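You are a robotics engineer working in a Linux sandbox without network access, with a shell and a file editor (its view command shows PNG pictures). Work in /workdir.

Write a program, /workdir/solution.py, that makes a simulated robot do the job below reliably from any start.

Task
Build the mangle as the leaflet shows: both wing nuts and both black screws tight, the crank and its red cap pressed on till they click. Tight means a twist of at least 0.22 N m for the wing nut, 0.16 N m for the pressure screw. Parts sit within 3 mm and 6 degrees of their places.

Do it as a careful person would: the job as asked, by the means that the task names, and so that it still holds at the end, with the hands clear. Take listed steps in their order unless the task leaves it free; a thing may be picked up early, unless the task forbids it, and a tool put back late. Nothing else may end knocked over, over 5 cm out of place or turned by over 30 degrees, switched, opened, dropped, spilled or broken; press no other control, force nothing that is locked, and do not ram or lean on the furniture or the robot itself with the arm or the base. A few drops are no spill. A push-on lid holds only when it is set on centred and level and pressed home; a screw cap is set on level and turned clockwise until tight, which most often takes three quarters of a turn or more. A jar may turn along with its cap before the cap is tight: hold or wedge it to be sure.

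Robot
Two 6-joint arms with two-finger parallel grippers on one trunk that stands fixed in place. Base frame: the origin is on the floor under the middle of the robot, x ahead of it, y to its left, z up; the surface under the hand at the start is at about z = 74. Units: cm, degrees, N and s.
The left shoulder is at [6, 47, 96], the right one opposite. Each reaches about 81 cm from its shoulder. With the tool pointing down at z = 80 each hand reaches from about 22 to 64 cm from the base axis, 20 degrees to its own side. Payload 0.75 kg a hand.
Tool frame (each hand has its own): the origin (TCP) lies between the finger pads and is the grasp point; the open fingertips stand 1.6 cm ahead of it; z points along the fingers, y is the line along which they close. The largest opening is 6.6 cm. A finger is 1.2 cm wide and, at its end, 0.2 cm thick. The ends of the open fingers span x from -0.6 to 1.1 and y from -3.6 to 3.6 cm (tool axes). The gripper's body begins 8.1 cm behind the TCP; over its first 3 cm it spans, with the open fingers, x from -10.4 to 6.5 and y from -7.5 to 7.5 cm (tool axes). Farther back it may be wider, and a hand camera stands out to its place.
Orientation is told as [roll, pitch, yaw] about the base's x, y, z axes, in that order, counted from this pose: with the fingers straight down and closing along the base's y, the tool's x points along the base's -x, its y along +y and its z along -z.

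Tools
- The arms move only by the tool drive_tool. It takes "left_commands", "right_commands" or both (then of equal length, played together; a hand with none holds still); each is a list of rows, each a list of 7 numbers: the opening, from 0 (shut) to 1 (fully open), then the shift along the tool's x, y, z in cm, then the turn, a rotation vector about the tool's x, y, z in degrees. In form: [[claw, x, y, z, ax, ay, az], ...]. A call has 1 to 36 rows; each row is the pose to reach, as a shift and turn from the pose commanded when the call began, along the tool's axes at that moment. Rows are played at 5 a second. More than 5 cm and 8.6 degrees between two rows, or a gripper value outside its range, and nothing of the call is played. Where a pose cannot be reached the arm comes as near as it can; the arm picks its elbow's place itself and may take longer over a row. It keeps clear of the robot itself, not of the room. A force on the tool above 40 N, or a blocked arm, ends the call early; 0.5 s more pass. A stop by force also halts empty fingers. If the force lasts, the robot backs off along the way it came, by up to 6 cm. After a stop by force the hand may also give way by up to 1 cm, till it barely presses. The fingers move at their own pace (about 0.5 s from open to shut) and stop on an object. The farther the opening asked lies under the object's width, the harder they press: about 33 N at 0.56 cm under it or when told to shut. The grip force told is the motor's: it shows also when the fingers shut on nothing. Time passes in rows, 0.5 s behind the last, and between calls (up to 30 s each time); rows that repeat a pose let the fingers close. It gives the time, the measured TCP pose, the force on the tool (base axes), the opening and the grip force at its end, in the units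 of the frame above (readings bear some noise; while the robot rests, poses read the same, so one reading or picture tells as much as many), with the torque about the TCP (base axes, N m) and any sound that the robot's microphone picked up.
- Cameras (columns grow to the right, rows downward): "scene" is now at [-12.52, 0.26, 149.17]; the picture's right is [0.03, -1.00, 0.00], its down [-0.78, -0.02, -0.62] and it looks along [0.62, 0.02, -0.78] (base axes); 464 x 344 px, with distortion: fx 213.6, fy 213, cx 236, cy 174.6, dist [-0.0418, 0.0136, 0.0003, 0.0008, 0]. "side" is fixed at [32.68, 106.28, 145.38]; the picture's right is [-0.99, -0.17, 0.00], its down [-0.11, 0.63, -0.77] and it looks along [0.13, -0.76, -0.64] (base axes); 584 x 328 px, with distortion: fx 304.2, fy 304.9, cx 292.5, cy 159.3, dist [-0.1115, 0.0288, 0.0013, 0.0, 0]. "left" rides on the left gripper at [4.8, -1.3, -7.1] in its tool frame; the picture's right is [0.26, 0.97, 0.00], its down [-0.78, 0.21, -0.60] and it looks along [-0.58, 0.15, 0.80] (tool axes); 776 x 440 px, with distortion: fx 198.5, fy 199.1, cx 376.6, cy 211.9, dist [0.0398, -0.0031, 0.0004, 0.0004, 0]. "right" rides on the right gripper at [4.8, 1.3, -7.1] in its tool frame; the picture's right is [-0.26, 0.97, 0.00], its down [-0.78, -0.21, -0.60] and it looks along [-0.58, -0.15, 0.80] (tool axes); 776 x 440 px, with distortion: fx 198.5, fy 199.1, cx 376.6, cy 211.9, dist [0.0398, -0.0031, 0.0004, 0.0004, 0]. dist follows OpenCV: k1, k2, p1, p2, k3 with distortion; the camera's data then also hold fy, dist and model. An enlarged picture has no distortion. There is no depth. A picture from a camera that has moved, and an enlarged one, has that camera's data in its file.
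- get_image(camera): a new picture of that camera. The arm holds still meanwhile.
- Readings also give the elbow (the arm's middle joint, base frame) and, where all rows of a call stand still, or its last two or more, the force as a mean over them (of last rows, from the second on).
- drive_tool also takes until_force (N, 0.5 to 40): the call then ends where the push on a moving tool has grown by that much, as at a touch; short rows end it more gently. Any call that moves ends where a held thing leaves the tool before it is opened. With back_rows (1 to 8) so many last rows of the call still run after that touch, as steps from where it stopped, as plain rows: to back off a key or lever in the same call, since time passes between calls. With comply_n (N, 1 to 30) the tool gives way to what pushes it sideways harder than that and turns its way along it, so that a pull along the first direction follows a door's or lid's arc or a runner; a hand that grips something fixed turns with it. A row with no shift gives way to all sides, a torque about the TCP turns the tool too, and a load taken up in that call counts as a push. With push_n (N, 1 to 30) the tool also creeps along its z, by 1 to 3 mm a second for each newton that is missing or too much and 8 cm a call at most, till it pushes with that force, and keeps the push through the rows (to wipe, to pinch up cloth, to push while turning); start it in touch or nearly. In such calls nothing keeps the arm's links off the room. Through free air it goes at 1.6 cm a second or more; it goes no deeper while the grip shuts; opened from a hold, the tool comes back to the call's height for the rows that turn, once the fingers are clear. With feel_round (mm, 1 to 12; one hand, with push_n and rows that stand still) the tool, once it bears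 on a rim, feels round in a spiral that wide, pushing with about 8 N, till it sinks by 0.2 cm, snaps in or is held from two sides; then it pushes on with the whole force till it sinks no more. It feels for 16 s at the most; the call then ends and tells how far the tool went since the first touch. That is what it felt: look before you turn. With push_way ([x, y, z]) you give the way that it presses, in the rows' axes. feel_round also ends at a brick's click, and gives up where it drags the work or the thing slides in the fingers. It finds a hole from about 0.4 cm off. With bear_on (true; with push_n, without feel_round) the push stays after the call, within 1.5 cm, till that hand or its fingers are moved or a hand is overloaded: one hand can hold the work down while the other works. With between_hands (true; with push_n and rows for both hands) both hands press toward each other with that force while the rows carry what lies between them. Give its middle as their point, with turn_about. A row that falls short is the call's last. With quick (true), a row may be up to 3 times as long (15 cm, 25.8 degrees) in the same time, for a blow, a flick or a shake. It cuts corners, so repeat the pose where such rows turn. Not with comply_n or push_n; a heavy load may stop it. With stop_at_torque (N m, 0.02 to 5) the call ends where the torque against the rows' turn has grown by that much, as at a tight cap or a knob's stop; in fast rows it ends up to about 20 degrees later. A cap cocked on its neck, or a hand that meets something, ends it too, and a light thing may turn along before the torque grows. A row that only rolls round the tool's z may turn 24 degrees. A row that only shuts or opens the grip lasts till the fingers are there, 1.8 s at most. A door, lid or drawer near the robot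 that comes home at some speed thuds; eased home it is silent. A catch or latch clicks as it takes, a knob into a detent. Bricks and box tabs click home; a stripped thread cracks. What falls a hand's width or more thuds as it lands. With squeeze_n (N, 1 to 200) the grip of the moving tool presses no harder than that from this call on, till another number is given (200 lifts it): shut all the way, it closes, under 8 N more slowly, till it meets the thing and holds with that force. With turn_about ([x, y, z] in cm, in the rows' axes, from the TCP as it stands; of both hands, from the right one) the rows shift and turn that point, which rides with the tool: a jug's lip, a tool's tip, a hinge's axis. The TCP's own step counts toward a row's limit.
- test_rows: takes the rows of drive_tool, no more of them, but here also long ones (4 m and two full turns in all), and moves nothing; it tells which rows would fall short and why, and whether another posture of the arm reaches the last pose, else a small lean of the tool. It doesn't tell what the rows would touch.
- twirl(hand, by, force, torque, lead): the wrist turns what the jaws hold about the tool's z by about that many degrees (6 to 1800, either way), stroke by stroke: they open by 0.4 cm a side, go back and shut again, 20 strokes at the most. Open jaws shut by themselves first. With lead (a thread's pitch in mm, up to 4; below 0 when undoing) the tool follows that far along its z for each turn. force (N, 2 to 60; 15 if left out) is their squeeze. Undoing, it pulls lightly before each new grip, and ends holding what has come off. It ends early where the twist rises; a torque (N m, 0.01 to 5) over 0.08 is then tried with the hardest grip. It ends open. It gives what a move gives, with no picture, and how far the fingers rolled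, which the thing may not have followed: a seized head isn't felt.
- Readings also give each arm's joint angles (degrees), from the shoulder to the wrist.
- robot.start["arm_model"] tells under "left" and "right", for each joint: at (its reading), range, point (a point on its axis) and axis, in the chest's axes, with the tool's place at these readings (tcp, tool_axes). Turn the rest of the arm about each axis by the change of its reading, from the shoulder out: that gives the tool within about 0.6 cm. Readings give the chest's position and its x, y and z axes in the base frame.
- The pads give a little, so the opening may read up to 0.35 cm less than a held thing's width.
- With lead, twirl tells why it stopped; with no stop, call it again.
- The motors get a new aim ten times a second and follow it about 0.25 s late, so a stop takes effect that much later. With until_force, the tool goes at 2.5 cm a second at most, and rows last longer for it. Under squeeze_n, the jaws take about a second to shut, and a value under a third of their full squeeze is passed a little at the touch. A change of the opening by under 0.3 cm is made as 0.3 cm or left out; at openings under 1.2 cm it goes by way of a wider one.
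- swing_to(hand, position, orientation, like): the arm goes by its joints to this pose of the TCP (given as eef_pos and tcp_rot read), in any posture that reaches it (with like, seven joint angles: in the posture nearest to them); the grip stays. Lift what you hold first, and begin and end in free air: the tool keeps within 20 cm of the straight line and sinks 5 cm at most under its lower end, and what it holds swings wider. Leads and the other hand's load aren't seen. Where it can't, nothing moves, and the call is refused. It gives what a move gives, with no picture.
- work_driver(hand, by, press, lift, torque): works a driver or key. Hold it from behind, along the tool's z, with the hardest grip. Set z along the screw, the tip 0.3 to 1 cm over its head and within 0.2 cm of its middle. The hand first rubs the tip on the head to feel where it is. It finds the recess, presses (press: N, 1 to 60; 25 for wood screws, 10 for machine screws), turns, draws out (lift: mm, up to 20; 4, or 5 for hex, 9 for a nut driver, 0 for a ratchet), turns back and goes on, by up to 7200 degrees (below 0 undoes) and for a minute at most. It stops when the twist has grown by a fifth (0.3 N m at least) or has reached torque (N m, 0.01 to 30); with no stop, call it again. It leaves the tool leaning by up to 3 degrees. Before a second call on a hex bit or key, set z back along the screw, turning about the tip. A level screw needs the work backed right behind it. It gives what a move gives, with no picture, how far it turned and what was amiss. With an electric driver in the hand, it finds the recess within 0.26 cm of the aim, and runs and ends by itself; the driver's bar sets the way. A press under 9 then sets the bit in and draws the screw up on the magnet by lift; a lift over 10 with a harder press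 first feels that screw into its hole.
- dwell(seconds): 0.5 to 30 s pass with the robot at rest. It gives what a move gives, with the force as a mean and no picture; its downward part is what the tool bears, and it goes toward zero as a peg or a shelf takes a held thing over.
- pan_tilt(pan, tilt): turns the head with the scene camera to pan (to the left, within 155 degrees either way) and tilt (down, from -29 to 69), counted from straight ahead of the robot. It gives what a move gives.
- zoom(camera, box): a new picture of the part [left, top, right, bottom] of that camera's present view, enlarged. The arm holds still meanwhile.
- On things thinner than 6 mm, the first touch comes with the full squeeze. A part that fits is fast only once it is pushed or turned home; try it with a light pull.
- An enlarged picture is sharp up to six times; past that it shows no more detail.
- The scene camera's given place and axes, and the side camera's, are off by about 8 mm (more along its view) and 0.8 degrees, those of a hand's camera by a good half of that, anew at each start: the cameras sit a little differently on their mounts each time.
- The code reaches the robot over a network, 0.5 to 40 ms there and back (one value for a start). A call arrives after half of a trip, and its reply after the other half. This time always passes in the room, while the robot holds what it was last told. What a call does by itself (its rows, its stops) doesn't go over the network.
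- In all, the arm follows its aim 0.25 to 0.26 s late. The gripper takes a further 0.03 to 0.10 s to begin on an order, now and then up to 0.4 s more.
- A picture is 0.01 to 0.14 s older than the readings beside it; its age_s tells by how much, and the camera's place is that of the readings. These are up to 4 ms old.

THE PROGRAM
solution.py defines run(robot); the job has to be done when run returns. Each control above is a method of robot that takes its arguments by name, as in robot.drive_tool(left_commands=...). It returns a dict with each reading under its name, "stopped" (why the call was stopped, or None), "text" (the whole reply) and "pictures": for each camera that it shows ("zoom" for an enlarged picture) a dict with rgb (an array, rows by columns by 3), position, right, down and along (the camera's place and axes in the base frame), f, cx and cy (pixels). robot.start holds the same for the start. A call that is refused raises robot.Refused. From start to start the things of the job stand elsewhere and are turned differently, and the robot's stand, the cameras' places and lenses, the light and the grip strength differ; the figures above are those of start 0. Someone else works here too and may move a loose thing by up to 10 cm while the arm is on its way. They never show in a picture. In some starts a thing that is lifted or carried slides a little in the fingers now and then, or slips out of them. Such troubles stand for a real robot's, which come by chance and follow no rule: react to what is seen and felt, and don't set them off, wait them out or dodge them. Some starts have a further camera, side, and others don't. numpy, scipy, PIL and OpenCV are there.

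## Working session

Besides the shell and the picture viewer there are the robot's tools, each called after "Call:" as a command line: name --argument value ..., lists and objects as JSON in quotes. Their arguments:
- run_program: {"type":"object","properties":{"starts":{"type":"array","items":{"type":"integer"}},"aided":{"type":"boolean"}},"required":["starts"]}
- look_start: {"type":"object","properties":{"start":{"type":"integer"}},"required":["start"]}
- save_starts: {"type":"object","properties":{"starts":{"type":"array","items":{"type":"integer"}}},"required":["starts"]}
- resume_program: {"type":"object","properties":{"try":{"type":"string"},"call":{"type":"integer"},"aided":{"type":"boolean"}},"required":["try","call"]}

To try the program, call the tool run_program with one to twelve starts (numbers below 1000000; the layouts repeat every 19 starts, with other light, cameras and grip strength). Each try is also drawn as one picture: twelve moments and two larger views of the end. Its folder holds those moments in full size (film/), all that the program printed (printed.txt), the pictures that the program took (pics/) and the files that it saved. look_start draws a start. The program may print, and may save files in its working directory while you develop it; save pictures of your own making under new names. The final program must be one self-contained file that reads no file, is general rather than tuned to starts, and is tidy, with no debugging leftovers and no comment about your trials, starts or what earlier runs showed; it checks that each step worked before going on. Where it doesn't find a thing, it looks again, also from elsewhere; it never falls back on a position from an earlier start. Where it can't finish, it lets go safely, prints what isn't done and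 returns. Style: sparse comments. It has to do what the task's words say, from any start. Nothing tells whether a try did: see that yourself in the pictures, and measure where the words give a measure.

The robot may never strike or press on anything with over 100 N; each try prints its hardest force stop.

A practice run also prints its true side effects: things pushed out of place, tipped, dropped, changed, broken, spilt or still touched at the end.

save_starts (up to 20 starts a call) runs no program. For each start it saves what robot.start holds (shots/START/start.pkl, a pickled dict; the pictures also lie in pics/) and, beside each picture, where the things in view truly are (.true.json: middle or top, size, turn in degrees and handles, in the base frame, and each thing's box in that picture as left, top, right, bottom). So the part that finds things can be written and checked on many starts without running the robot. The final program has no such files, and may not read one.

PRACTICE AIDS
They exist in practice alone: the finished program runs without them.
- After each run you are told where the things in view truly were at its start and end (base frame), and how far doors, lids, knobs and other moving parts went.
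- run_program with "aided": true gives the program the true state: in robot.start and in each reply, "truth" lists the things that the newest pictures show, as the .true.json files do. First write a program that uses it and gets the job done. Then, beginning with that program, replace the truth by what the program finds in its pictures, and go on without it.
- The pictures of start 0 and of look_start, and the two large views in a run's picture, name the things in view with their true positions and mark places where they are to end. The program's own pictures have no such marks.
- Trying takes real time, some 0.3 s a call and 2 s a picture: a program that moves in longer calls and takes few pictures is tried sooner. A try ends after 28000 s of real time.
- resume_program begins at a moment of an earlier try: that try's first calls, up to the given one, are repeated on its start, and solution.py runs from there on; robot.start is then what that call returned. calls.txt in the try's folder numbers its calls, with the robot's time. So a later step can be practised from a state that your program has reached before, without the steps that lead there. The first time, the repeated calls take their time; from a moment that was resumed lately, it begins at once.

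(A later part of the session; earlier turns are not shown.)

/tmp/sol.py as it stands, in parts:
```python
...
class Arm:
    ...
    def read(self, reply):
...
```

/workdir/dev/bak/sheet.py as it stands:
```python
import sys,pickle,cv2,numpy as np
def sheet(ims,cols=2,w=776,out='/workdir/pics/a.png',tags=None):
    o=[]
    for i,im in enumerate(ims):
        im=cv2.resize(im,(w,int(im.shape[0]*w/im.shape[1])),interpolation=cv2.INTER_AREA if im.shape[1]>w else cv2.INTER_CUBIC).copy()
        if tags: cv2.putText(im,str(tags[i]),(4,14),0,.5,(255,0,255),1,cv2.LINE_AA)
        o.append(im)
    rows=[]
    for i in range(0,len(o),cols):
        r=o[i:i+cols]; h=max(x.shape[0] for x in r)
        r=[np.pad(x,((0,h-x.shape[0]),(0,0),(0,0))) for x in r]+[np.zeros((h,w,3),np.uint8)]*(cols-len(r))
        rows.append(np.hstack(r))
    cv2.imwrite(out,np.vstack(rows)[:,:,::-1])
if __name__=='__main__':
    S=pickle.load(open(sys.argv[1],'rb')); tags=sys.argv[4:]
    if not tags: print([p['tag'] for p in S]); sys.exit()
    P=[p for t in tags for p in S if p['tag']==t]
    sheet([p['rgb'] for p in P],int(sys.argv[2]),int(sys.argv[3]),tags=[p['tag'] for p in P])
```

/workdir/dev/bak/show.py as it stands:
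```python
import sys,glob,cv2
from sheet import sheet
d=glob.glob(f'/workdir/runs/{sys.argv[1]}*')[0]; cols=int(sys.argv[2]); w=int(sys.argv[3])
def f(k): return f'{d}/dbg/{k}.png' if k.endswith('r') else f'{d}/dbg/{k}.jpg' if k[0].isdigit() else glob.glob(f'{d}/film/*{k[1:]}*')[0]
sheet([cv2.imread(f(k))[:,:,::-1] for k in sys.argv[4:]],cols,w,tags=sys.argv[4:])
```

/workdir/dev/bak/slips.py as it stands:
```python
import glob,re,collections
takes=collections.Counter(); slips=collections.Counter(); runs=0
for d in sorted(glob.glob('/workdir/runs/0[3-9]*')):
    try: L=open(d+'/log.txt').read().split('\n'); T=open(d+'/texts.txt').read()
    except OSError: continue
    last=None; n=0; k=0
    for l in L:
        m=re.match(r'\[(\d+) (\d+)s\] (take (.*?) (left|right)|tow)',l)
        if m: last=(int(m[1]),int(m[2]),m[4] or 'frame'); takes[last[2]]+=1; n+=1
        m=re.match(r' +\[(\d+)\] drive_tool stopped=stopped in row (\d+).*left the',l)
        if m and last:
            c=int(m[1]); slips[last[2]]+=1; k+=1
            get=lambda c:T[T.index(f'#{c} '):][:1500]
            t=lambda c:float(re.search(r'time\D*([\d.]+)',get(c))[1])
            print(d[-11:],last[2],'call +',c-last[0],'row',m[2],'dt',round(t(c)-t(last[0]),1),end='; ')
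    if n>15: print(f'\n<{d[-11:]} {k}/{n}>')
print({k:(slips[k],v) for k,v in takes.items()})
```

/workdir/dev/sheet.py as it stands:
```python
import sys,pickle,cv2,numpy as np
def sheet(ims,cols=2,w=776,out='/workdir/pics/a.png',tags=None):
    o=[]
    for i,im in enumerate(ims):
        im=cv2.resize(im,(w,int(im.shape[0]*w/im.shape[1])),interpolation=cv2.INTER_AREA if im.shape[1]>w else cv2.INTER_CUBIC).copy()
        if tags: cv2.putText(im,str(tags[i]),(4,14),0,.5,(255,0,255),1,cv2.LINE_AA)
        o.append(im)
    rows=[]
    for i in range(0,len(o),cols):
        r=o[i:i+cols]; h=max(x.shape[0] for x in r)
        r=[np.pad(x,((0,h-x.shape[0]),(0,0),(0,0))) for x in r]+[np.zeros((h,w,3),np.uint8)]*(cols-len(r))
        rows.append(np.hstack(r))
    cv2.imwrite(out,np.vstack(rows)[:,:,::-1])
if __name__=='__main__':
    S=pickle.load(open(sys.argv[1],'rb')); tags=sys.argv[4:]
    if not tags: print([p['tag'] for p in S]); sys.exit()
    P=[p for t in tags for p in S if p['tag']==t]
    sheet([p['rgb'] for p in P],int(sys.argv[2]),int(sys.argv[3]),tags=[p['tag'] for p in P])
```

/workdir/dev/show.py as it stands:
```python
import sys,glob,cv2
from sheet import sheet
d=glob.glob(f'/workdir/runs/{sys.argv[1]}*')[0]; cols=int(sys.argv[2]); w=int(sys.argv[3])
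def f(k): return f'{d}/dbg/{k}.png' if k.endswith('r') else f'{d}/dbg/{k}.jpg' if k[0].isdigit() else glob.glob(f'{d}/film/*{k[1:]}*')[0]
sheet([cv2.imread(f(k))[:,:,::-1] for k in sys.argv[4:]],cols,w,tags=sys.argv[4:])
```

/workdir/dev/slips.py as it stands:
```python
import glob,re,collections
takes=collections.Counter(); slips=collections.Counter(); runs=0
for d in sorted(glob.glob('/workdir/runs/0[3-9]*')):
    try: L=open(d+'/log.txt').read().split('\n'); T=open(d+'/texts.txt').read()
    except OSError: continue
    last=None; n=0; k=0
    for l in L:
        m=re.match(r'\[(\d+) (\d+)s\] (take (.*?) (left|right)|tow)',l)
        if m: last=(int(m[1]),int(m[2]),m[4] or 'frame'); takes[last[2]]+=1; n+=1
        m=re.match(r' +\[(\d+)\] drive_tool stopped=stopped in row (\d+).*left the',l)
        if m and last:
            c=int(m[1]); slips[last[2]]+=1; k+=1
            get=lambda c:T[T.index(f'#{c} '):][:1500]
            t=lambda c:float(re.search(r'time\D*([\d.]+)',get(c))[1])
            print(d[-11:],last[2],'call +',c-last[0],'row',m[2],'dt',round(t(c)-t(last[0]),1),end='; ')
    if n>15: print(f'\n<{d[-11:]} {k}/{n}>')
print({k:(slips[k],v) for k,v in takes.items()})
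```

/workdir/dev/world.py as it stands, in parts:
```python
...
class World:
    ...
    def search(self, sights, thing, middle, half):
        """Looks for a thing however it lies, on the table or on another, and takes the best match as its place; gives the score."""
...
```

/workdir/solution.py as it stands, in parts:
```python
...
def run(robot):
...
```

```bash
cd /workdir/dev; python an.py 072; python slips.py | tail -8; tail -40 ../runs/072_start21/log.txt | cut -c1-240
```

```text
===== 072_start20
29 shift top bar by left tilt 0 to 0 span 2.6 2.6 =prepare@47
47 shift pan by right 24 tilt 0 to 0 span 0.3 0.3
63 pan 15 S0.69/0.12 =put_pan@89
89 walk [51.58 20.96 -93.44] reach -3.6 goal [42. 19.96 -100. ] 3.2 w-4.3 w3.8 w3.9 =walk_frame@135
135 brass h5.2 S0.57/0.04
164 brass 12 h3.8 S0.57/0.12
193 drive roller 19 S0.73/0.13
220 blue roller 15 locate 0.35 n 355[0.07 -0.11 0.06]<46> S0.90/0.28
243 red 12 h0.4 S0.52/0.23
269 red 24 h0.4 S0.51/0.10 =put_red@296
296 shift spring by right tilt 0 to 0 span 1.9 1.9
312 spring
321 spring locate 0.38 n 740[-0.01 -0.02 -0. ]<72> holds0.54[-0.11 0.21 1.34]<73> S0.64/0.30
343 shift spring by right 12 tilt 0 to 0 span 1.9 1.9 holds0.59[0.01 -0.26 -3.35]<77>
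358 spring S0.58/0.35
383 button 12 holds0.73[0.07 0.04 -4.81]<89> rub-0.29 S0.70/0.37
410 button 24 miss[-0.43 0.09 -0.22] holds0.69[-0.08 0.02 -3.55]<94> rub-0.09 rub-0.62 S0.65/0.36 =put_buttons@436
436 top bar S0.71/0.14 =put_bar@468
468 shift wing nut by right 24 tilt 0 to 0 span 3.4 3.4 spot[0.38, 0.45]<106>
484 wing nut turns 6.11 
564 shift wing nut by right 45 tilt 0 to 0 span 1.6 2.5 spot[0.44, 0.49]<113> holds0.33[-0.04 -0.06 1.91]<114>
581 wing nut spot[0.00, 0.00]<115> |recover wing nut near [32.53 -1.42 74. ] |search wing nut 0.44 [36.31 -5.88 74. ] [0. 0. 1.] |search wing nut 0.49 [36.37 -5.95 74. ] [0. -0. 1.] [(59, 1.0, 0.0), |search wing nut 0.49 [36.37 -5.95 74. ] [0. -0. 1.] [(59, 1.0, 0.0), 
591 shift wing nut by right tilt 0 to 0 span 1.6 1.7
608 wing nut turns 6.15 =put_nuts@694
694 carry by left 45 spot[0.00, 0.42]<125> holds0.49[0.13 -0.26 -3.32]<127> S0.60/0.17 turns 3.98 
757 carry by right 35 spot[0.00, 0.47]<133> S0.56/0.13 turns 4.01 =put_screws@825
825 board h0.2 S0.64/0.07
859 board h0.2 rub-0.49 S0.67/0.15 =put_boards@887
887 crank 30 shaft0.45[-0.14 6.37] rub-0.88 p6 p9 snap p12
924 cap 30 shaft0.61[-0.06 6.35] holds0.78[-0.02 -0.04 2.88]<167> rub-0.23 rub-0.64 rub-0.46 rub-0.69 p6 p9 snap p12 =put_cap@968 B-1:-0.36 B1:-0.34 cage B-1:-0.33 B1:-0.33 cage B-1:-0.34 B1:-0.39 cage B-1:-0.36 B1:-0.13 cage cage B-1:-0.20 B1:-0.01
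===== 072_start21
29 shift top bar by left tilt 0 to 0 span 2.6 2.6 =prepare@46
46 shift pan by right 24 tilt 0 to 0 span 0.3 0.3 holds0.38[-0.02 0.02 4.32]<11>
61 pan 15 S0.59/0.25 =put_pan@87
87 walk [54.42 20.44 -93.9 ] reach -6.3 goal [43. 20.44 -105. ] 3.0 w-7.7
104 shift red by left tilt 0 to 0 span 2.4 2.4 holds0.63[-0.16 0.25 1.42]<21>
133 walk [49.6 17.44 -67.58] reach -6.2 goal [42. 20.44 -100. ] 3.5 w-6.4 w-3.8 w2.8 =walk_frame@175
175 brass h5.2 S0.65/0.07
202 brass 12 h3.8 S0.65/0.08
234 drive roller 19 S0.65/0.13
260 blue roller 15 locate 0.38 n 243[-0.02 0.09 0.08]<52> S0.89/0.31
287 red h0.4 S0.62/0.29
318 red 12 h0.4 miss[-0.46 -0.46 -1.21] S0.65/0.32 =put_red@347
347 shift spring by right tilt 0 to 0 span 1.9 1.9 holds0.64[0.22 -0.24 -0.51]<73>
363 spring holds0.6[-0.14 0.09 -4.42]<78> S0.61/0.35
387 shift spring by right tilt 0 to 0 span 1.9 1.9 miss[-0.11 0.11 -0.48]
404 spring miss[-0.29 0.11 -0.46]
415 spring holds0.61[-0.37 0.4 -0.83]<86> S0.54/0.31
438 button 24 miss[-0.5 0.18 -0.25] holds0.72[-0.04 0.02 -3.77]<93> rub-0.33 S0.65/0.33
468 button 24 holds0.71[0.2 -0.09 -4.42]<102> rub-0.49 S0.65/0.10 =put_buttons@493
493 top bar holds0.59[-0.12 0.23 0.4 ]<109> S0.69/0.11 =put_bar@524
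524 shift wing nut by right 24 tilt 0 to 0 span 1.6 1.7 holds0.37[0.05 -0.08 0.35]<113>
539 wing nut spot[0.45, 0.44]<114> rub-0.64 turns 6.14 
623 shift wing nut by right tilt 0 to 0 span 3.4 3.4 spot[0.00, 0.03]<119> |recover wing nut near [49.04 -48.31 74. ] |search wing nut 0.00 [49.04 -48.31 74. ] [0. 0. 1.] |search wing nut 0.00 [49.04 -48.31 74. ] [0. 0. 1.] |search wing nut 0.50 [49.1 2.61 74. ] [-0. 0. 1.] |search wing nut 0.45 [49.12 2.62 74. ] [-0. 0. 1.] [(43, 1.0, 0.0), (1 |search wing nut 0.45 [49.12 2.62 74. ] [-0. 0. 1.] [(43, 1.0, 0.0), (1
652 shift wing nut by right 35 tilt 0 to 0 span 3.4 3.4 spot[0.39, 0.47]<122>
667 wing nut locate 0.39 n 503[0.1 -0.03 0.02]<125> holds0.51[-0.34 -0.04 -0.12]<126> locate 0.39 n 435[-0.02 0.02 0.04]<127> turns 6.19 =put_nuts@760
760 carry by right 35 holds0.55[0.25 -0.15 -2.06]<131> rub0.21 rub0.3 S0.59/0.27
793 carry by left S0.45/0.12 turns 4.00 
864 carry by right 35 holds0.55[0.24 -0.17 -1.55]<147> rub0.08 rub-0.6 S0.60/0.10 turns 3.99 =put_screws@939
939 board h0.2 holds0.8[0. 0.22 0.16]<156> rub-0.57 S0.58/0.15
966 board h0.2 miss[-0.89 -0.51 -0.81]
980 board h0.2
984 board h0.2 {SLIP} |recover board near [42.53 59.79 74. ] |search board 0.67 [40.21 53.51 74. ] [-0. 0. 1.] |search board 0.82 [40.69 53.4 74. ] [-0. -0. 1.] [(342, 1.0, 0.0), (33 |search board 0.82 [40.69 53.4 74. ] [-0. -0. 1.] [(342, 1.0, 0.0), (33 |search perch [40.69 53.4 74. ] [-0. -0. 1.] <169>
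1007 board h0.2 holds0.66[0.26 -0.12 -0.29]<173> holds0.66[0.26 -0.03 -0.54]<174> rub-0.49 holds0.66[0.27 -0.1 -0.18]<175> locate 0.55 n 252[0.26 -0. 0. ]<176> S0.66/0.70<177> S0.66/0.67<179>
world.Trouble: no way to move the board
===== 072_start23
29 shift top bar by left tilt 0 to 0 span 2.6 2.6 miss[-0.51 0.27 -0.17] holds0.7[-0.26 0. -0.22]<9> =prepare@46
46 shift pan by right 35 tilt 0 to 0 span 0.3 0.3
62 pan 15 S0.64/0.33 =put_pan@89
89 walk [53.81 22.44 -93.31] reach -4.9 goal [41. 23.44 -105. ] 6.3 w-9.9 locate 0.51 n 997[0.07 -0.25 0.26]<21> w-12.0 w2.7
146 walk [38.65 22.88 -91.08] reach 6.4 goal [38.65 22.88 -91.08] 6.4 =walk_frame@146
146 brass h5.2 S0.68/0.06
174 brass h4.4 S0.78/0.08
205 drive roller 19 S0.75/0.13
228 blue roller 15 locate 0.34 n 283[-0.02 0.12 0.06]<48> holds0.86[-0.32 -0.56 -5.5 ]<49> S0.92/0.31
254 shift red by left tilt 0 to 0 span 3.8 3.8 holds0.67[-0. -0.06 -0.51]<55>
268 red h0.4 S0.61/0.25
296 red 12 h0.4 S0.59/0.26 =put_red@322
322 spring 24 miss[-0.33 0.03 -0.16] S0.61/0.33
348 shift spring by right tilt 0 to 0 span 1.9 1.9 holds0.62[0.07 0.12 -5.71]<78>
363 spring S0.67/0.26
386 button 12 holds0.74[0.09 0.04 -4.61]<88> rub-0.62 S0.73/0.32
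409 button 24 holds0.7[-0.07 0.11 -3.79]<95> rub-0.4 S0.70/0.27 =put_buttons@436
436 top bar holds0.69[-0.12 0.31 -0.01]<103> S0.74/0.11 =put_bar@465
465 shift wing nut by right 24 tilt 0 to 0 span 3.4 3.4 spot[0.37, 0.43]<107>
480 wing nut turns 6.11 
560 shift wing nut by left 24 tilt 0 to 0 span 3.4 3.4
576 wing nut turns 6.13 =put_nuts@665
665 carry by right 45 locate 0.60 n 909[0.08 -0.01 -0.26]<122> holds0.5[0.12 0.26 -0.81]<123> S0.60/0.24
691 carry by left {SLIP} |back off
705 carry by left 1 {SLIP} |back off locate 0.46 n 780[0.19 0.38 0.05]<134>
717 carry by left 1 locate 0.48 n 907[-0.35 -0.08 -0.02]<136> locate 0.38 n 492[0.04 -0.08 0.03]<138> locate 0.39 n 475[0.07 -0.03 -0.02]<140> S0.47/0.16 turns 3.99 
783 carry by right 35 holds0.57[0.25 -0.06 -2.66]<147> S0.57/0.14 turns 3.99 =put_screws@851
851 board h0.2 S0.58/0.20
882 board h0.2 rub-0.69 S0.72/0.26 =put_boards@914
914 crank 20 {SLIP} |recover crank near [37.97 -20.8 74. ] |search crank 0.69 [36.34 -21.65 74. ] [0. 0. 1.] |search crank 0.75 [36.6 -21.48 74. ] [0. -0. 1.] [(321, 1.0, 0.0), ( |search crank 0.75 [36.6 -21.48 74. ] [0. -0. 1.] [(321, 1.0, 0.0), (
935 crank 20 {SLIP} |recover crank near [36.19 -20.14 74. ] |search crank 0.74 [40.48 -15.16 75.2 ] [-0.04 -1. 0. ] |search crank 0.76 [40.62 -15.2 75.2 ] [-0.04 -1. -0. ] [(306, -0.0, 1 |search crank 0.76 [40.62 -15.2 75.2 ] [-0.04 -1. -0. ] [(306, -0.0, 1 |search perch [40.62 -15.2 75.2 ] [-0.04 -1. -0. ] <177>
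953 shift crank by right tilt 90 to 90 span 2.1 2.3 |search crank 0.76 [40.54 -15.17 75.2 ] [-0.04 -1. -0. ] [(311, -0.0, |search crank 0.76 [40.54 -15.17 75.2 ] [-0.04 -1. -0. ] [(311, -0.0, |search perch [40.54 -15.17 75.2 ] [-0.04 -1. -0. ] <181>
959 shift crank by right tilt 90 to 90 span 2.1 2.3 |search crank 0.75 [40.52 -15.18 75.2 ] [-0.04 -1. -0. ] [(309, -0.0, |search crank 0.75 [40.52 -15.18 75.2 ] [-0.04 -1. -0. ] [(309, -0.0, |search perch [40.52 -15.18 75.2 ] [-0.04 -1. -0. ] <185>
965 shift crank by right 12 tilt 90 to 90 span 2.1 2.3 {SLIP} |recover crank near [44.69 -20.05 74. ] |search crank 0.74 [41.62 -15.16 75.2 ] [-0.04 -1. -0. ] |search crank 0.76 [41.63 -15.11 75.2 ] [-0.04 -1. -0. ] [(297, -0.0, |search crank 0.76 [41.63 -15.11 75.2 ] [-0.04 -1. -0. ] [(297, -0.0, |search perch [41.63 -15.11 75.2 ] [-0.04 -1. -0. ] <189>
982 shift crank by right 24 tilt 90 to 90 span 2.1 2.3 |search crank 0.80 [41.75 -14.89 75.2 ] [-0.04 -1. 0. ] [(449, 0.0, 1. |search crank 0.80 [41.75 -14.89 75.2 ] [-0.04 -1. 0. ] [(449, 0.0, 1.
1000 shift crank by right 45 tilt 90 to 0 span 2.1 2.3 |search crank 0.77 [40.45 -14.92 74. ] [0. 0. 1.] [(384, 1.0, 0.0), (3 |search crank 0.77 [40.45 -14.92 74. ] [0. 0. 1.] [(384, 1.0, 0.0), (3
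1019 crank 20 shaft0.33[-0.15 6.26] rub-0.59 rub-1.07 p6 p9 p12 p15 p18 p6 p9 p12 p15 snap p18
1070 cap 30 shaft0.56[-0.11 6.46] p6 p9 snap p12 =put_cap@1102 B-1:-0.35 B1:-0.40 cage B-1:-0.32 B1:-0.10 cage cage B-1:-0.34 B1:-0.38 cage B-1:0.08 B1:-0.25 cage cage B-1:0.12 B1:0.05
===== 072_start24
29 shift top bar by left tilt 0 to 0 span 2.6 2.6 =prepare@45
45 shift pan by right tilt 0 to 0 span 0.3 0.3
62 pan 15 S0.66/0.25 =put_pan@89
89 walk [56.94 8.31 -92.21] reach -15.4 goal [37. 15.31 -100. ] 3.0
89 shift brass by left 24 tilt 0 to 0 span 2.4 2.4 {SLIP} locate failed 0.09 n 1134 <21><21> |recover frame near [49.36 10.16 74. ] |search frame 0.48 [55.41 8.82 74. ] [0. -0. 1.] |search frame 0.49 [55.41 8.77 74. ] [-0. -0. 1.] [(311, 1.0, 0.0), (16 |search frame 0.49 [55.41 8.77 74. ] [-0. -0. 1.] [(311, 1.0, 0.0), (16
124 walk [55.41 8.77 -87.49] reach -14.5 goal [37. 15.77 -100. ] 3.3 w-12.9 {SLIP} locate failed 0.17 n 1120 <27><27> |recover frame near [48.96 10.59 74. ] |search frame 0.47 [51.13 9.84 74. ] [-0. 0. 1.] |search frame 0.53 [51.16 9.82 74. ] [0. 0. 1.] [(354, 1.0, 0.0), (203, |search frame 0.53 [51.16 9.82 74. ] [0. 0. 1.] [(354, 1.0, 0.0), (203,
157 walk [51.16 9.82 -73.42] reach -11.7 goal [37. 15.82 -100. ] 3.4 locate 0.58 n 962[-0.01 -0. -0.29]<30> {SLIP} locate failed 0.11 n 805 <31><31> |recover frame near [44.59 12.35 74. ] |search frame 0.51 [49.86 10.36 74. ] [0. 0. 1.] |search frame 0.53 [49.91 10.33 74. ] [0. -0. 1.] [(366, 1.0, 0.0), (2 |search frame 0.53 [49.91 10.33 74. ] [0. -0. 1.] [(366, 1.0, 0.0), (2
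178 walk [49.91 10.33 -71.75] reach -10.6 goal [37. 15.33 -100. ] 3.0 w-9.4 w-3.2 w-3.5 w2.2 w3.0 =walk_frame@251
251 brass h5.2 S0.66/0.06
278 brass 12 h3.8
297 brass h4.4 S0.69/0.12
328 drive roller 19 locate 0.30 n 260[0. 0. 0.]<63> S0.69/0.14
353 blue roller 15 S0.88/0.23
377 shift red by right 12 tilt 0 to 0 span 2.4 2.4
393 red h0.4
402 red h0.4 spot[0.00, 0.00]<79> |recover red bearing near [29.87 -4.3 74. ] |search red bearing 0.72 [36.68 -9.04 74. ] [0. -0. 1.] |search red bearing 0.75 [36.94 -9.27 74. ] [-0. 0. 1.] [(388, 1.0, 0.0 |search red bearing 0.75 [36.94 -9.27 74. ] [-0. 0. 1.] [(388, 1.0, 0.0
411 red 24 h0.4 S0.53/0.08
442 shift red by right 12 tilt 0 to 0 span 2.4 2.4
456 red h0.4 S0.69/0.39 =put_red@485
485 shift spring by right tilt 0 to 0 span 1.9 1.9
501 spring
512 spring S0.60/0.54<107>
536 shift spring by right tilt 0 to 0 span 1.9 1.9 holds0.62[0.14 -0.21 -1.15]<109>
551 spring holds0.69[-0.18 -0.01 -2.86]<112> S0.66/0.26
576 shift button by right tilt 0 to 0 span 2.2 2.2
591 button holds0.65[0.01 -0.13 2.98]<121> rub-0.35 S0.72/0.37
619 shift button by right tilt 0 to 0 span 2.2 2.2 holds0.55[0.12 -0.11 -3.83]<127>
634 button rub-0.42 S0.72/0.41 =put_buttons@661
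661 top bar S0.75/0.12 =put_bar@690
690 shift wing nut by right 12 tilt 0 to 0 span 1.6 1.7
705 wing nut rub-0.69 turns 6.12 
790 shift wing nut by right tilt 0 to 0 span 1.6 1.7 miss[-0.33 -0.11 -0.09]
809 wing nut rub-0.52 turns 6.09 =put_nuts@895
895 carry by right 24 rub-0.27 S0.52/0.13
922 carry by left {SLIP} |back off
936 carry by left miss[0.07 0.04 0.34] {SLIP} |recover screw near [35.2 4.1 74.6] |search screw 0.00 [35.2 4.1 74.6] [0. 0. 1.] |search screw 0.00 [35.2 4.1 74.6] [0. 0. 1.] |search screw 0.00 [53.03 2.17 74.35] [-0.85 -0.49 0.21] |search screw 0.00 [53.03 2.17 74.35] [-0.85 -0.49 0.21] |search screw 0.00 [53.03 2.17 74.35] [-0.85 -0.49 0.21]
world.Trouble: lost the screw
<072_start20 0/38>
072_start21 board call + 2 row 11 dt -1411.2; 
<072_start21 1/46>
072_start23 screw call + 1 row 2 dt -924.9; 072_start23 screw call + 1 row 2 dt -938.7; 072_start23 crank call + 2 row 1 dt -1261.5; 072_start23 crank call + 2 row 3 dt -1290.0; 072_start23 crank call + 2 row 1 dt -1337.8; 
<072_start23 5/48>
072_start24 frame call + 4 row 6 dt -176.6; 072_start24 frame call + 4 row 6 dt -223.2; 072_start24 frame call + 4 row 6 dt -254.4; 072_start24 screw call + 1 row 2 dt -1310.8; 072_start24 screw call + 2 row 1 dt -1327.6; 
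<072_start24 5/53>
{'red bearing': (1, 68), 'frame': (7, 688), 'brass bearing': (1, 68), 'drive roller': (0, 23), 'blue roller': (3, 24), 'spring': (1, 76), 'button': (1, 71), 'top bar': (1, 43), 'wing nut': (0, 81), 'screw': (5, 36), 'board': (3, 33), 'crank': (3, 38), 'cap': (0, 29), 'pan': (2, 61)}
[1035 1481s]      truth feed board off [-0.43  0.17 -0.37] yaw 83.0 tilt 180
[1035 1481s] stack frame [41.8, 19.8, 83.8] -97.0 | drip pan -0.09 -0.11 2.60 t0 | drive roller 1.41 -0.03 6.40 t90 | pressure rolle -0.12 0.19 10.30 t90 | top bar -0.10 -0.01 17.90 t0 | brass bearing -10.47 -0.08 5.70 t0 | sliding bearin -
[1035 1481s] seated board 0.66 off 0.70
[1036 1481s] locate 0.57 n 250 fix [ 0.01 -0.01 -0.01 -0.06  0.03  0.  ] <178>
[1037 1481s] inspect board 0.66 n 431 off [ 0.4  -0.12  0.29] [ 3.35 -1.01 -0.3 ] of [0.66 0.67 0.67] <179>
[1037 1481s]      truth feed board off [-0.42  0.22 -0.34] yaw 83.0 tilt 180
[1037 1481s] stack frame [41.8, 19.8, 83.8] -97.0 | drip pan -0.09 -0.11 2.60 t0 | drive roller 1.41 -0.03 6.40 t90 | pressure rolle -0.12 0.19 10.30 t90 | top bar -0.10 -0.01 17.90 t0 | brass bearing -10.47 -0.08 5.70 t0 | sliding bearin -
[1037 1481s] seated board 0.66 off 0.67
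Traceback (most recent call last):
  File "solution.py", line 10, in run
    getattr(J,step)(); J.save(step)
    ~~~~~~~~~~~~~~~^^
  File "/workdir/dev/job.py", line 516, in put_boards
    self.fit('board', Seat(T @ shift(0, 0, 0.7) @ turn(16, 0, 0), 0.85, 4.0, 0.4, (0.9, 0.45), holes, aside=(0, 3.2 * k, 0.5, 14 * (k > 0)), bite=0.55), finish)
    ~~~~~~~~^^^^^^^^^^^^^^^^^^^^^^^^^^^^^^^^^^^^^^^^^^^^^^^^^^^^^^^^^^^^^^^^^^^^^^^^^^^^^^^^^^^^^^^^^^^^^^^^^^^^^^^^^^^^^^^^^^^^^^^^^^^^^^^^^^^^^^^^^^^^^^^^^^^^
  File "/workdir/dev/job.py", line 230, in fit
    self.persist(thing, action, 'put in')
    ~~~~~~~~~~~~^^^^^^^^^^^^^^^^^^^^^^^^^
  File "/workdir/dev/hands.py", line 525, in persist
    if action():
       ~~~~~~^^
  File "/workdir/dev/job.py", line 212, in action
    plan = self.fetch(thing, seat, seat.aside and name != 'cap')
  File "/workdir/dev/job.py", line 78, in fetch
    takes = self.bring(thing, list({id(s[1]): s[1] for s in seatings}.values()))
  File "/workdir/dev/hands.py", line 555, in bring
    self.shift_thing(thing, lambda place: self.options(self.fitter(thing), thing, wanted, place, True))
    ~~~~~~~~~~~~~~~~^^^^^^^^^^^^^^^^^^^^^^^^^^^^^^^^^^^^^^^^^^^^^^^^^^^^^^^^^^^^^^^^^^^^^^^^^^^^^^^^^^^
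  File "/workdir/dev/hands.py", line 547, in shift_thing
    self.persist(thing, action, 'move')
    ~~~~~~~~~~~~^^^^^^^^^^^^^^^^^^^^^^^
  File "/workdir/dev/hands.py", line 525, in persist
    if action():
       ~~~~~~^^
  File "/workdir/dev/hands.py", line 540, in action
    arm, G, opening, place = self.plan_shift(thing, usable, **wishes)
                             ~~~~~~~~~~~~~~~^^^^^^^^^^^^^^^^^^^^^^^^^
  File "/workdir/dev/hands.py", line 415, in plan_shift
    raise Trouble(f'no way to move the {thing.name}')
world.Trouble: no way to move the board
```

```bash
cd /workdir/dev; awk '/^\[(89[0-9]|9[0-9][0-9]) /||/^  \[(89[0-9]|9[0-9][0-9])\]/' ../runs/072_start24/log.txt | grep -v 'stroke\|step\|stack' | cut -c1-230 | head -70
```

```text
[892 1262s] turns 6.09 True
[895 1264s] === saved put_nuts at call 895
[895 1264s] carry by right lean 24 to [10.5  0.  16.5]
[899 1272s] spot screw 0.52 edges 0.51 <156>
[903 1276s] take screw right miss [-0.   -0.09  0.01  0.29  0.02 -0.49] opening 3.04 settle [0.18, 0.05]
[906 1281s] locate 0.50 n 622 fix [ 0.12  0.22  0.02  0.16 -0.12  0.03] <157>
[907 1281s] holds screw 0.48 [ 0.03  0.03  0.01 -0.72 -0.04  0.32] 0.57 [ 0.19  0.02 -0.13 -0.99 -1.48  0.62] <158>
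[909 1283s] locate 0.48 n 561 fix [-0.    0.02  0.06  0.09 -0.1  -0.06] <159>
[910 1283s] holds screw 0.56 [ 0.   -0.   -0.   -0.04 -0.01  0.07] 0.58 [-0.01 -0.03  0.02 -0.22  0.04  0.27] <160>
[912 1285s]   settle [0.15, 0.14, 0.09]
[913 1286s]   feed -0.30 [-0.08 -0.   -0.03] 0.2 f [1.73 0.01 2.2 ]
[914 1287s]   feed -0.43 [-0.11  0.01 -0.03] 0.6 f [-2.61  2.07  3.3 ]
[915 1292s]   rubbed [ 0.07 -0.14 -0.27] 0.1 f [ 1.03 -0.63 -1.2 ]
[916 1293s]   feed -0.67 [-0.04 -0.05 -0.85] 0.2 f [ 0.05 -1.41  1.  ]
[917 1294s]   lower -0.10 [ 0.01 -0.13  0.06] f [-5.3 -7.9  6.6]
[921 1297s] locate 0.48 n 671 fix [ 0.03 -0.    0.02  0.03 -0.1   0.06] <161>
[922 1297s] inspect screw 0.52 n 272 off [-0.   -0.06 -0.11] [ 0.25  0.73 -1.75] of [0.52 0.52 0.27] <162>
[922 1297s] seated screw 0.52 off 0.13
[922 1297s] carry by left lean 0 to [-10.5   0.   16.5]
[925 1307s] locate 0.45 n 868 fix [-0.   -0.1   0.04  0.04  0.02 -0.14] <163>
[926 1307s] inspect screw 0.45 n 275 off [-0.05 -0.04 -0.03] [-0.24 -0.53 -0.63] of [0.45] <164>
[931 1313s] take screw left miss [ 0.12 -0.06  0.13  0.12  0.33  0.07] opening 3.07 settle [0.21, 0.04]
  [932] drive_tool stopped=stopped in row 2 (left hand): the held thing left the tool; the commanded pose is now the measured one heard=None
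[932 1314s] back off
[935 1316s] locate 0.45 n 951 fix [-0.    0.02  0.01  0.01 -0.03 -0.01] <165>
[936 1316s] inspect screw 0.44 n 277 off [-0.   -0.02 -0.05] [-0.49  0.02 -0.28] of [0.44] <166>
[936 1316s] carry by left lean 0 to [-10.5   0.   16.5]
[939 1322s] locate 0.49 n 939 fix [ 0.01  0.04  0.04 -0.09 -0.18 -0.18] <167>
[940 1322s] inspect screw 0.42 n 273 off [ 0.01 -0.03  0.03] [-0.14  0.01  0.03] of [0.42] <168>
[946 1329s] take screw left miss [ 0.07  0.04  0.34 -0.35  0.23 -0.01] opening 3.04 settle [0.31, 0.12, 0.11]
  [948] drive_tool stopped=stopped in row 1 (left hand): the held thing left the tool; the commanded pose is now the measured one heard=None
[948 1330s] recover screw near [35.2  4.1 74.6]
[952 1335s] search screw 0.00 [35.2  4.1 74.6] [0. 0. 1.]
[954 1342s] search screw 0.00 [35.2  4.1 74.6] [0. 0. 1.]
[971 1369s] search screw 0.00 [53.03  2.17 74.35] [-0.85 -0.49  0.21]
[973 1374s] search screw 0.00 [53.03  2.17 74.35] [-0.85 -0.49  0.21]
[975 1381s] search screw 0.00 [53.03  2.17 74.35] [-0.85 -0.49  0.21]
```

```bash
cd /workdir/dev; awk '/^\[(68[5-9]|69[0-9]|7[0-3][0-9]|91[4-9]|9[2-4][0-9]) /||/^  \[(68[5-9]|69[0-9]|7[0-3][0-9]|91[4-9]|9[2-4][0-9])\]/' ../runs/072_start23/log.txt | grep -v 'stroke\|step\|stack' | cut -c1-200 | head -70
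```

```text
[685 908s]   feed -0.89 [-0.02  0.04 -1.14] 0.3 f [-0.62  0.79  0.3 ]
[686 908s]   lower -0.10 [0.01 0.09 0.07] f [1.1 0.  2.8]
[690 911s] locate 0.59 n 853 fix [0.15 0.05 0.05 0.09 0.04 0.07] <126>
[691 911s] inspect screw 0.60 n 285 off [ 0.03 -0.02 -0.07] [1.66 2.04 0.7 ] of [0.6  0.51 0.6 ] <127>
[691 911s] seated screw 0.60 off 0.24
[691 911s] carry by left lean 0 to [-10.5   0.   16.5]
[694 922s] locate 0.47 n 811 fix [ 0.07  0.02  0.03 -0.18  0.   -0.25] <128>
[695 922s] inspect screw 0.48 n 261 off [-0.08  0.05 -0.1 ] [-1.07 -1.82  1.28] of [0.48] <129>
[700 927s] take screw left miss [ 0.01  0.09  0.06 -0.06  0.02  0.23] opening 3.06 settle [0.25, 0.03]
  [701] drive_tool stopped=stopped in row 2 (left hand): the held thing left the tool; the commanded pose is now the measured one heard=None
[701 929s] back off
[704 930s] locate 0.47 n 863 fix [-0.06 -0.    0.08  0.02 -0.13  0.35] <130>
[705 930s] inspect screw 0.45 n 263 off [ 0.    0.02 -0.14] [-0.12  0.73 -2.23] of [0.45] <131>
[705 930s] carry by left lean 1 to [-10.5   0.   16.5]
[708 937s] locate 0.45 n 707 fix [-0.06  0.1  -0.05 -0.36 -0.07  0.11] <132>
[709 937s] inspect screw 0.52 n 265 off [-0.04  0.01  0.02] [ 0.23  1.32 -1.35] of [0.52] <133>
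[712 941s] take screw left miss [ 0.03  0.15 -0.08 -0.4  -0.04  0.06] opening 3.04 settle [0.06]
  [713] drive_tool stopped=stopped in row 2 (left hand): the held thing left the tool; the commanded pose is now the measured one heard=None
[713 942s] back off
[716 944s] locate 0.46 n 780 fix [ 0.19  0.38  0.05 -0.02 -0.06 -0.83] <134>
[717 944s] inspect screw 0.50 n 262 off [-0.09  0.01  0.14] [0.28 0.18 2.57] of [0.5] <135>
[717 944s] carry by left lean 1 to [-10.5   0.   16.5]
[720 952s] locate 0.48 n 907 fix [-0.35 -0.08 -0.02 -0.09 -0.14 -0.87] <136>
[721 952s] inspect screw 0.45 n 247 off [ 0.05 -0.02  0.05] [ 0.22 -0.48  0.66] of [0.45] <137>
[726 957s] take screw left miss [-0.08  0.01 -0.02  0.02 -0.21  0.26] opening 3.08 settle [0.12, 0.09]
[729 962s] locate 0.38 n 492 fix [ 0.04 -0.08  0.03 -0.23 -0.25  0.11] <138>
[730 962s] holds screw 0.33 [ 0.05 -0.04  0.07 -0.08  0.15 -0.07] 0.43 [ 0.    0.01  0.19  1.59  0.23 -0.54] <139>
[732 964s] locate 0.39 n 475 fix [ 0.07 -0.03 -0.02  0.02 -0.13 -0.17] <140>
[733 964s] holds screw 0.44 [-0.    0.01  0.01  0.32 -0.18 -0.05] 0.50 [-0.01  0.05  0.02  1.7  -0.29  0.11] <141>
[735 965s]   settle [0.36, 0.09, 0.1]
[736 966s]   feed -0.30 [ 0.05  0.01 -0.21] 0.2 f [-0.05  1.    0.6 ]
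[737 967s]   feed -0.61 [ 0.05  0.06 -0.57] 0.2 f [0.26 0.81 1.2 ]
[738 968s]   feed -0.97 [ 0.04  0.07 -0.94] 0.2 f [1.55 0.88 0.4 ]
[739 969s]   lower -0.10 [-0.02  0.01 -0.02] f [-0.1  0.8  4. ]
[914 1240s] inspect board 0.72 n 434 off [-0.14 -0.16 -0.02] [0.78 0.51 0.37] of [0.72] <168>
[914 1240s]      truth feed board off [0.15 0.27 0.02] yaw -94.0 tilt 0
[914 1240s] seated board 0.72 off 0.26
[914 1240s] === saved put_boards at call 914
[914 1240s] fetch crank lean 20 height 0.0
[917 1251s] locate 0.62 n 340 fix [ 0.06 -0.14 -0.05 -0.19  0.38  0.65] <169>
[919 1257s] spot crank 0.72 edges 0.70 <170>
[925 1262s] take crank right miss [-0.01 -0.    0.04  0.03 -0.33 -0.02] opening 2.31 settle [0.28, 0.1, 0.03]
  [927] drive_tool stopped=stopped in row 1 (right hand): the held thing left the tool; the commanded pose is now the measured one heard=None
[927 1264s] recover crank near [ 37.97 -20.8   74.  ]
[931 1270s] search crank 0.69 [ 36.34 -21.65  74.  ] [0. 0. 1.]
[935 1276s] search crank 0.75 [ 36.6  -21.48  74.  ] [ 0. -0.  1.] [(321, 1.0, 0.0), (320, 1.0, 0.0)] <171>
[935 1276s] search crank 0.75 [ 36.6  -21.48  74.  ] [ 0. -0.  1.] [(321, 1.0, 0.0), (320, 1.0, 0.0)] <172>
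[935 1276s] fetch crank lean 20 height 0.0
[937 1283s] locate 0.67 n 356 fix [ 0.07 -0.03  0.02 -0.3   0.16  0.31] <173>
[939 1289s] spot crank 0.75 edges 0.71 <174>
[943 1293s] take crank right miss [ 0.11 -0.07  0.03  0.05  0.18 -0.08] opening 2.31 settle [0.15, 0.09]
  [945] drive_tool stopped=stopped in row 3 (right hand): the held thing left the tool; the commanded pose is now the measured one heard=None
[945 1295s] recover crank near [ 36.19 -20.14  74.  ]
[949 1301s] search crank 0.74 [ 40.48 -15.16  75.2 ] [-0.04 -1.    0.  ]
```

```bash
cd /workdir/dev; python - <<'E'
import re
def show(run,ns,side):
    t=open(f'/workdir/runs/{run}/texts.txt').read()
    for n in ns:
        m=re.search(rf'#{n} (.*?)\n(.*?)(?=\n#\d+ )',t,re.S)
        b=m[2]
        g=lambda k:(re.search(rf'{side}_{k}: (.*)',b) or [0,''])[1]
        print(n,m[1][:40].split('keys')[0],(re.search(r'time: (.*)',b) or [0,''])[1],g('eef_pos'),g('tcp_rot'),g('ft_force'),g('opening'),g('finger_force'),'STOP' if 'left the tool' in b else '')
show('072_start23',[924,925,926,927,943,944,945],'right')
import subprocess
print(subprocess.run("grep -n 'take crank' ../runs/072_start23/log.txt ../runs/072_start20/log.txt",shell=True,capture_output=True,text=True).stdout)
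show('072_start23',range(971,976),'right')
show('072_start23',range(1028,1034),'right')
show('072_start23',[700,701,712,713,726,727],'left')
show('072_start24',[931,932,946,947,948],'left')
E
python show.py 072_start24 3 500 162 168; ls ../runs/072_start24/film | tail -3
```

```text
924 drive_tool {}  1261.8 [37.25, -21.2, 75.75] [1.9, 20.8, 173.1] [0.8, 1.2, -2.0] 4.16 0.0 
925 drive_tool {'squeeze_n': 40}  1262.5 [37.23, -21.22, 75.75] [1.8, 20.6, 172.8] [0.2, -0.1, 0.2] 2.31 33.0 
926 drive_tool {}  1263.4 [37.23, -21.23, 79.61] [2.2, 21.0, 173.0] [-0.4, -0.4, -1.9] 2.4 0.1 
927 drive_tool {}  1264.0 [37.17, -21.23, 80.51] [2.2, 20.9, 173.0] [0.2, -0.7, -0.6] 0.0 16.5 STOP
943 drive_tool {'squeeze_n': 40}  1293.0 [35.52, -20.85, 75.87] [1.9, 21.0, 177.6] [-0.6, -1.2, -0.9] 2.31 33.7 
944 drive_tool {}  1293.9 [35.65, -20.82, 79.8] [2.1, 21.3, 177.6] [0.2, -0.2, -1.1] 2.42 0.0 
945 drive_tool {}  1295.0 [34.3, -19.51, 82.69] [-2.3, 14.7, 169.3] [-1.7, -1.9, 0.6] 0.0 19.9 STOP
../runs/072_start23/log.txt:517:[925 1262s] take crank right miss [-0.01 -0.    0.04  0.03 -0.33 -0.02] opening 2.31 settle [0.28, 0.1, 0.03]
../runs/072_start23/log.txt:526:[943 1293s] take crank right miss [ 0.11 -0.07  0.03  0.05  0.18 -0.08] opening 2.31 settle [0.15, 0.09]
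../runs/072_start23/log.txt:545:[972 1339s] take crank right miss [ 0.07 -0.14  0.15  0.2   0.47  0.21] opening 1.98 settle [0.29, 0.15, 0.1]
../runs/072_start23/log.txt:554:[989 1362s] take crank right miss [ 0.09 -0.14  0.11 -0.1   0.24  0.23] opening 1.98 settle [0.26, 0.1]
../runs/072_start23/log.txt:560:[1008 1392s] take crank right miss [-0.    0.07 -0.01  0.07  0.16  0.63] opening 1.96 settle [0.21, 0.13, 0.41, 0.07]
../runs/072_start23/log.txt:567:[1031 1440s] take crank right miss [-0.02  0.02  0.01  0.26 -0.04 -0.85] opening 2.31 settle [0.24, 0.12, 0.03]
../runs/072_start20/log.txt:495:[899 1255s] take crank right miss [-0.03 -0.04 -0.    0.28 -0.12 -0.22] opening 2.33 settle [0.25, 0.1, 0.17, 0.06]

971 drive_tool {}  1337.6 [43.95, -20.5, 75.97] [-1.2, -13.2, -6.8] [-3.1, -2.1, 1.4] 4.09 0.1 
972 drive_tool {'squeeze_n': 40}  1338.8 [43.94, -20.58, 75.95] [-1.3, -13.0, -6.9] [-2.4, -2.0, -0.4] 1.98 32.9 
973 drive_tool {}  1339.7 [43.95, -20.59, 79.83] [-1.4, -13.0, -7.1] [-0.7, -0.9, -1.5] 2.11 0.2 
974 drive_tool {}  1340.4 [43.9, -20.61, 80.58] [-1.4, -13.0, -7.1] [0.0, 0.3, -2.2] 0.0 19.6 STOP
975 drive_tool {}  1341.3 [43.93, -20.61, 80.59] [-1.4, -13.0, -7.2] [0.3, -0.8, 0.3] 0.99 0.0 
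1028 drive_tool {}  1437.3 [41.13, -14.69, 75.84] [1.2, 17.9, 7.1] [0.0, 0.3, 1.1] 4.07 0.0 
1029 drive_tool {}  1438.0 [40.84, -14.67, 75.4] [0.9, 18.4, 6.5] [0.3, -0.5, 0.6] 4.07 0.0 
1030 drive_tool {}  1438.8 [40.91, -14.65, 75.52] [1.1, 18.3, 7.9] [-0.2, 0.7, -2.2] 4.07 0.1 
1031 drive_tool {'squeeze_n': 40}  1440.0 [40.95, -14.63, 75.54] [1.1, 18.2, 8.0] [0.0, -0.7, 0.2] 2.31 33.1 
1032 drive_tool {}  1440.9 [40.93, -14.78, 79.2] [0.6, 18.2, 7.6] [0.0, 0.3, -2.2] 2.31 32.4 
1033 drive_tool {}  1447.1 [38.11, 1.91, 81.84] [-15.1, -67.4, 104.0] [1.5, 1.9, -2.6] 2.31 33.4 
700 drive_tool {'squeeze_n': 25}  926.9 [38.34, 11.46, 96.96] [-2.4, -2.6, -48.6] [0.6, -1.4, 2.0] 3.06 23.1 
701 drive_tool {}  928.6 [38.21, 11.57, 100.78] [-2.3, -2.3, -49.2] [0.4, -0.7, -1.5] 0.0 19.1 STOP
712 drive_tool {'squeeze_n': 25}  940.7 [37.99, 11.33, 96.86] [0.3, -2.1, -111.8] [4.2, -3.7, 0.2] 3.04 22.5 
713 drive_tool {}  941.9 [37.78, 11.21, 100.75] [0.0, -2.2, -112.7] [1.1, -1.3, -1.3] 0.92 0.1 STOP
726 drive_tool {'squeeze_n': 25}  957.4 [38.03, 11.56, 97.03] [-1.5, 1.3, 10.2] [0.3, 0.3, 0.0] 3.08 22.8 
727 drive_tool {}  958.3 [37.74, 11.62, 100.79] [-1.1, 1.9, 9.4] [0.0, 0.5, -2.3] 3.08 23.1 
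931 drive_tool {'squeeze_n': 25}  1312.8 [34.79, 4.01, 97.34] [-3.6, -2.9, -60.7] [-0.6, -0.7, 0.3] 3.07 23.4 
932 drive_tool {}  1314.0 [34.84, 4.02, 100.3] [-3.6, -1.7, -61.2] [-2.0, 1.1, -1.0] 1.08 0.1 STOP
946 drive_tool {'squeeze_n': 25}  1328.6 [34.92, 4.1, 97.1] [-3.8, 2.2, -1.1] [1.8, -2.5, 0.8] 3.04 22.9 
947 drive_tool {}  1329.5 [34.83, 4.14, 98.79] [-2.1, 3.8, -1.4] [-0.7, 2.6, -1.7] 2.94 6.1 
948 drive_tool {}  1330.3 [35.0, 4.28, 100.07] [-2.4, 3.0, -1.3] [-0.3, 1.2, -0.8] 0.28 0.0 STOP
09_1010s.png
10_1245s.png
11_1391s.png
```

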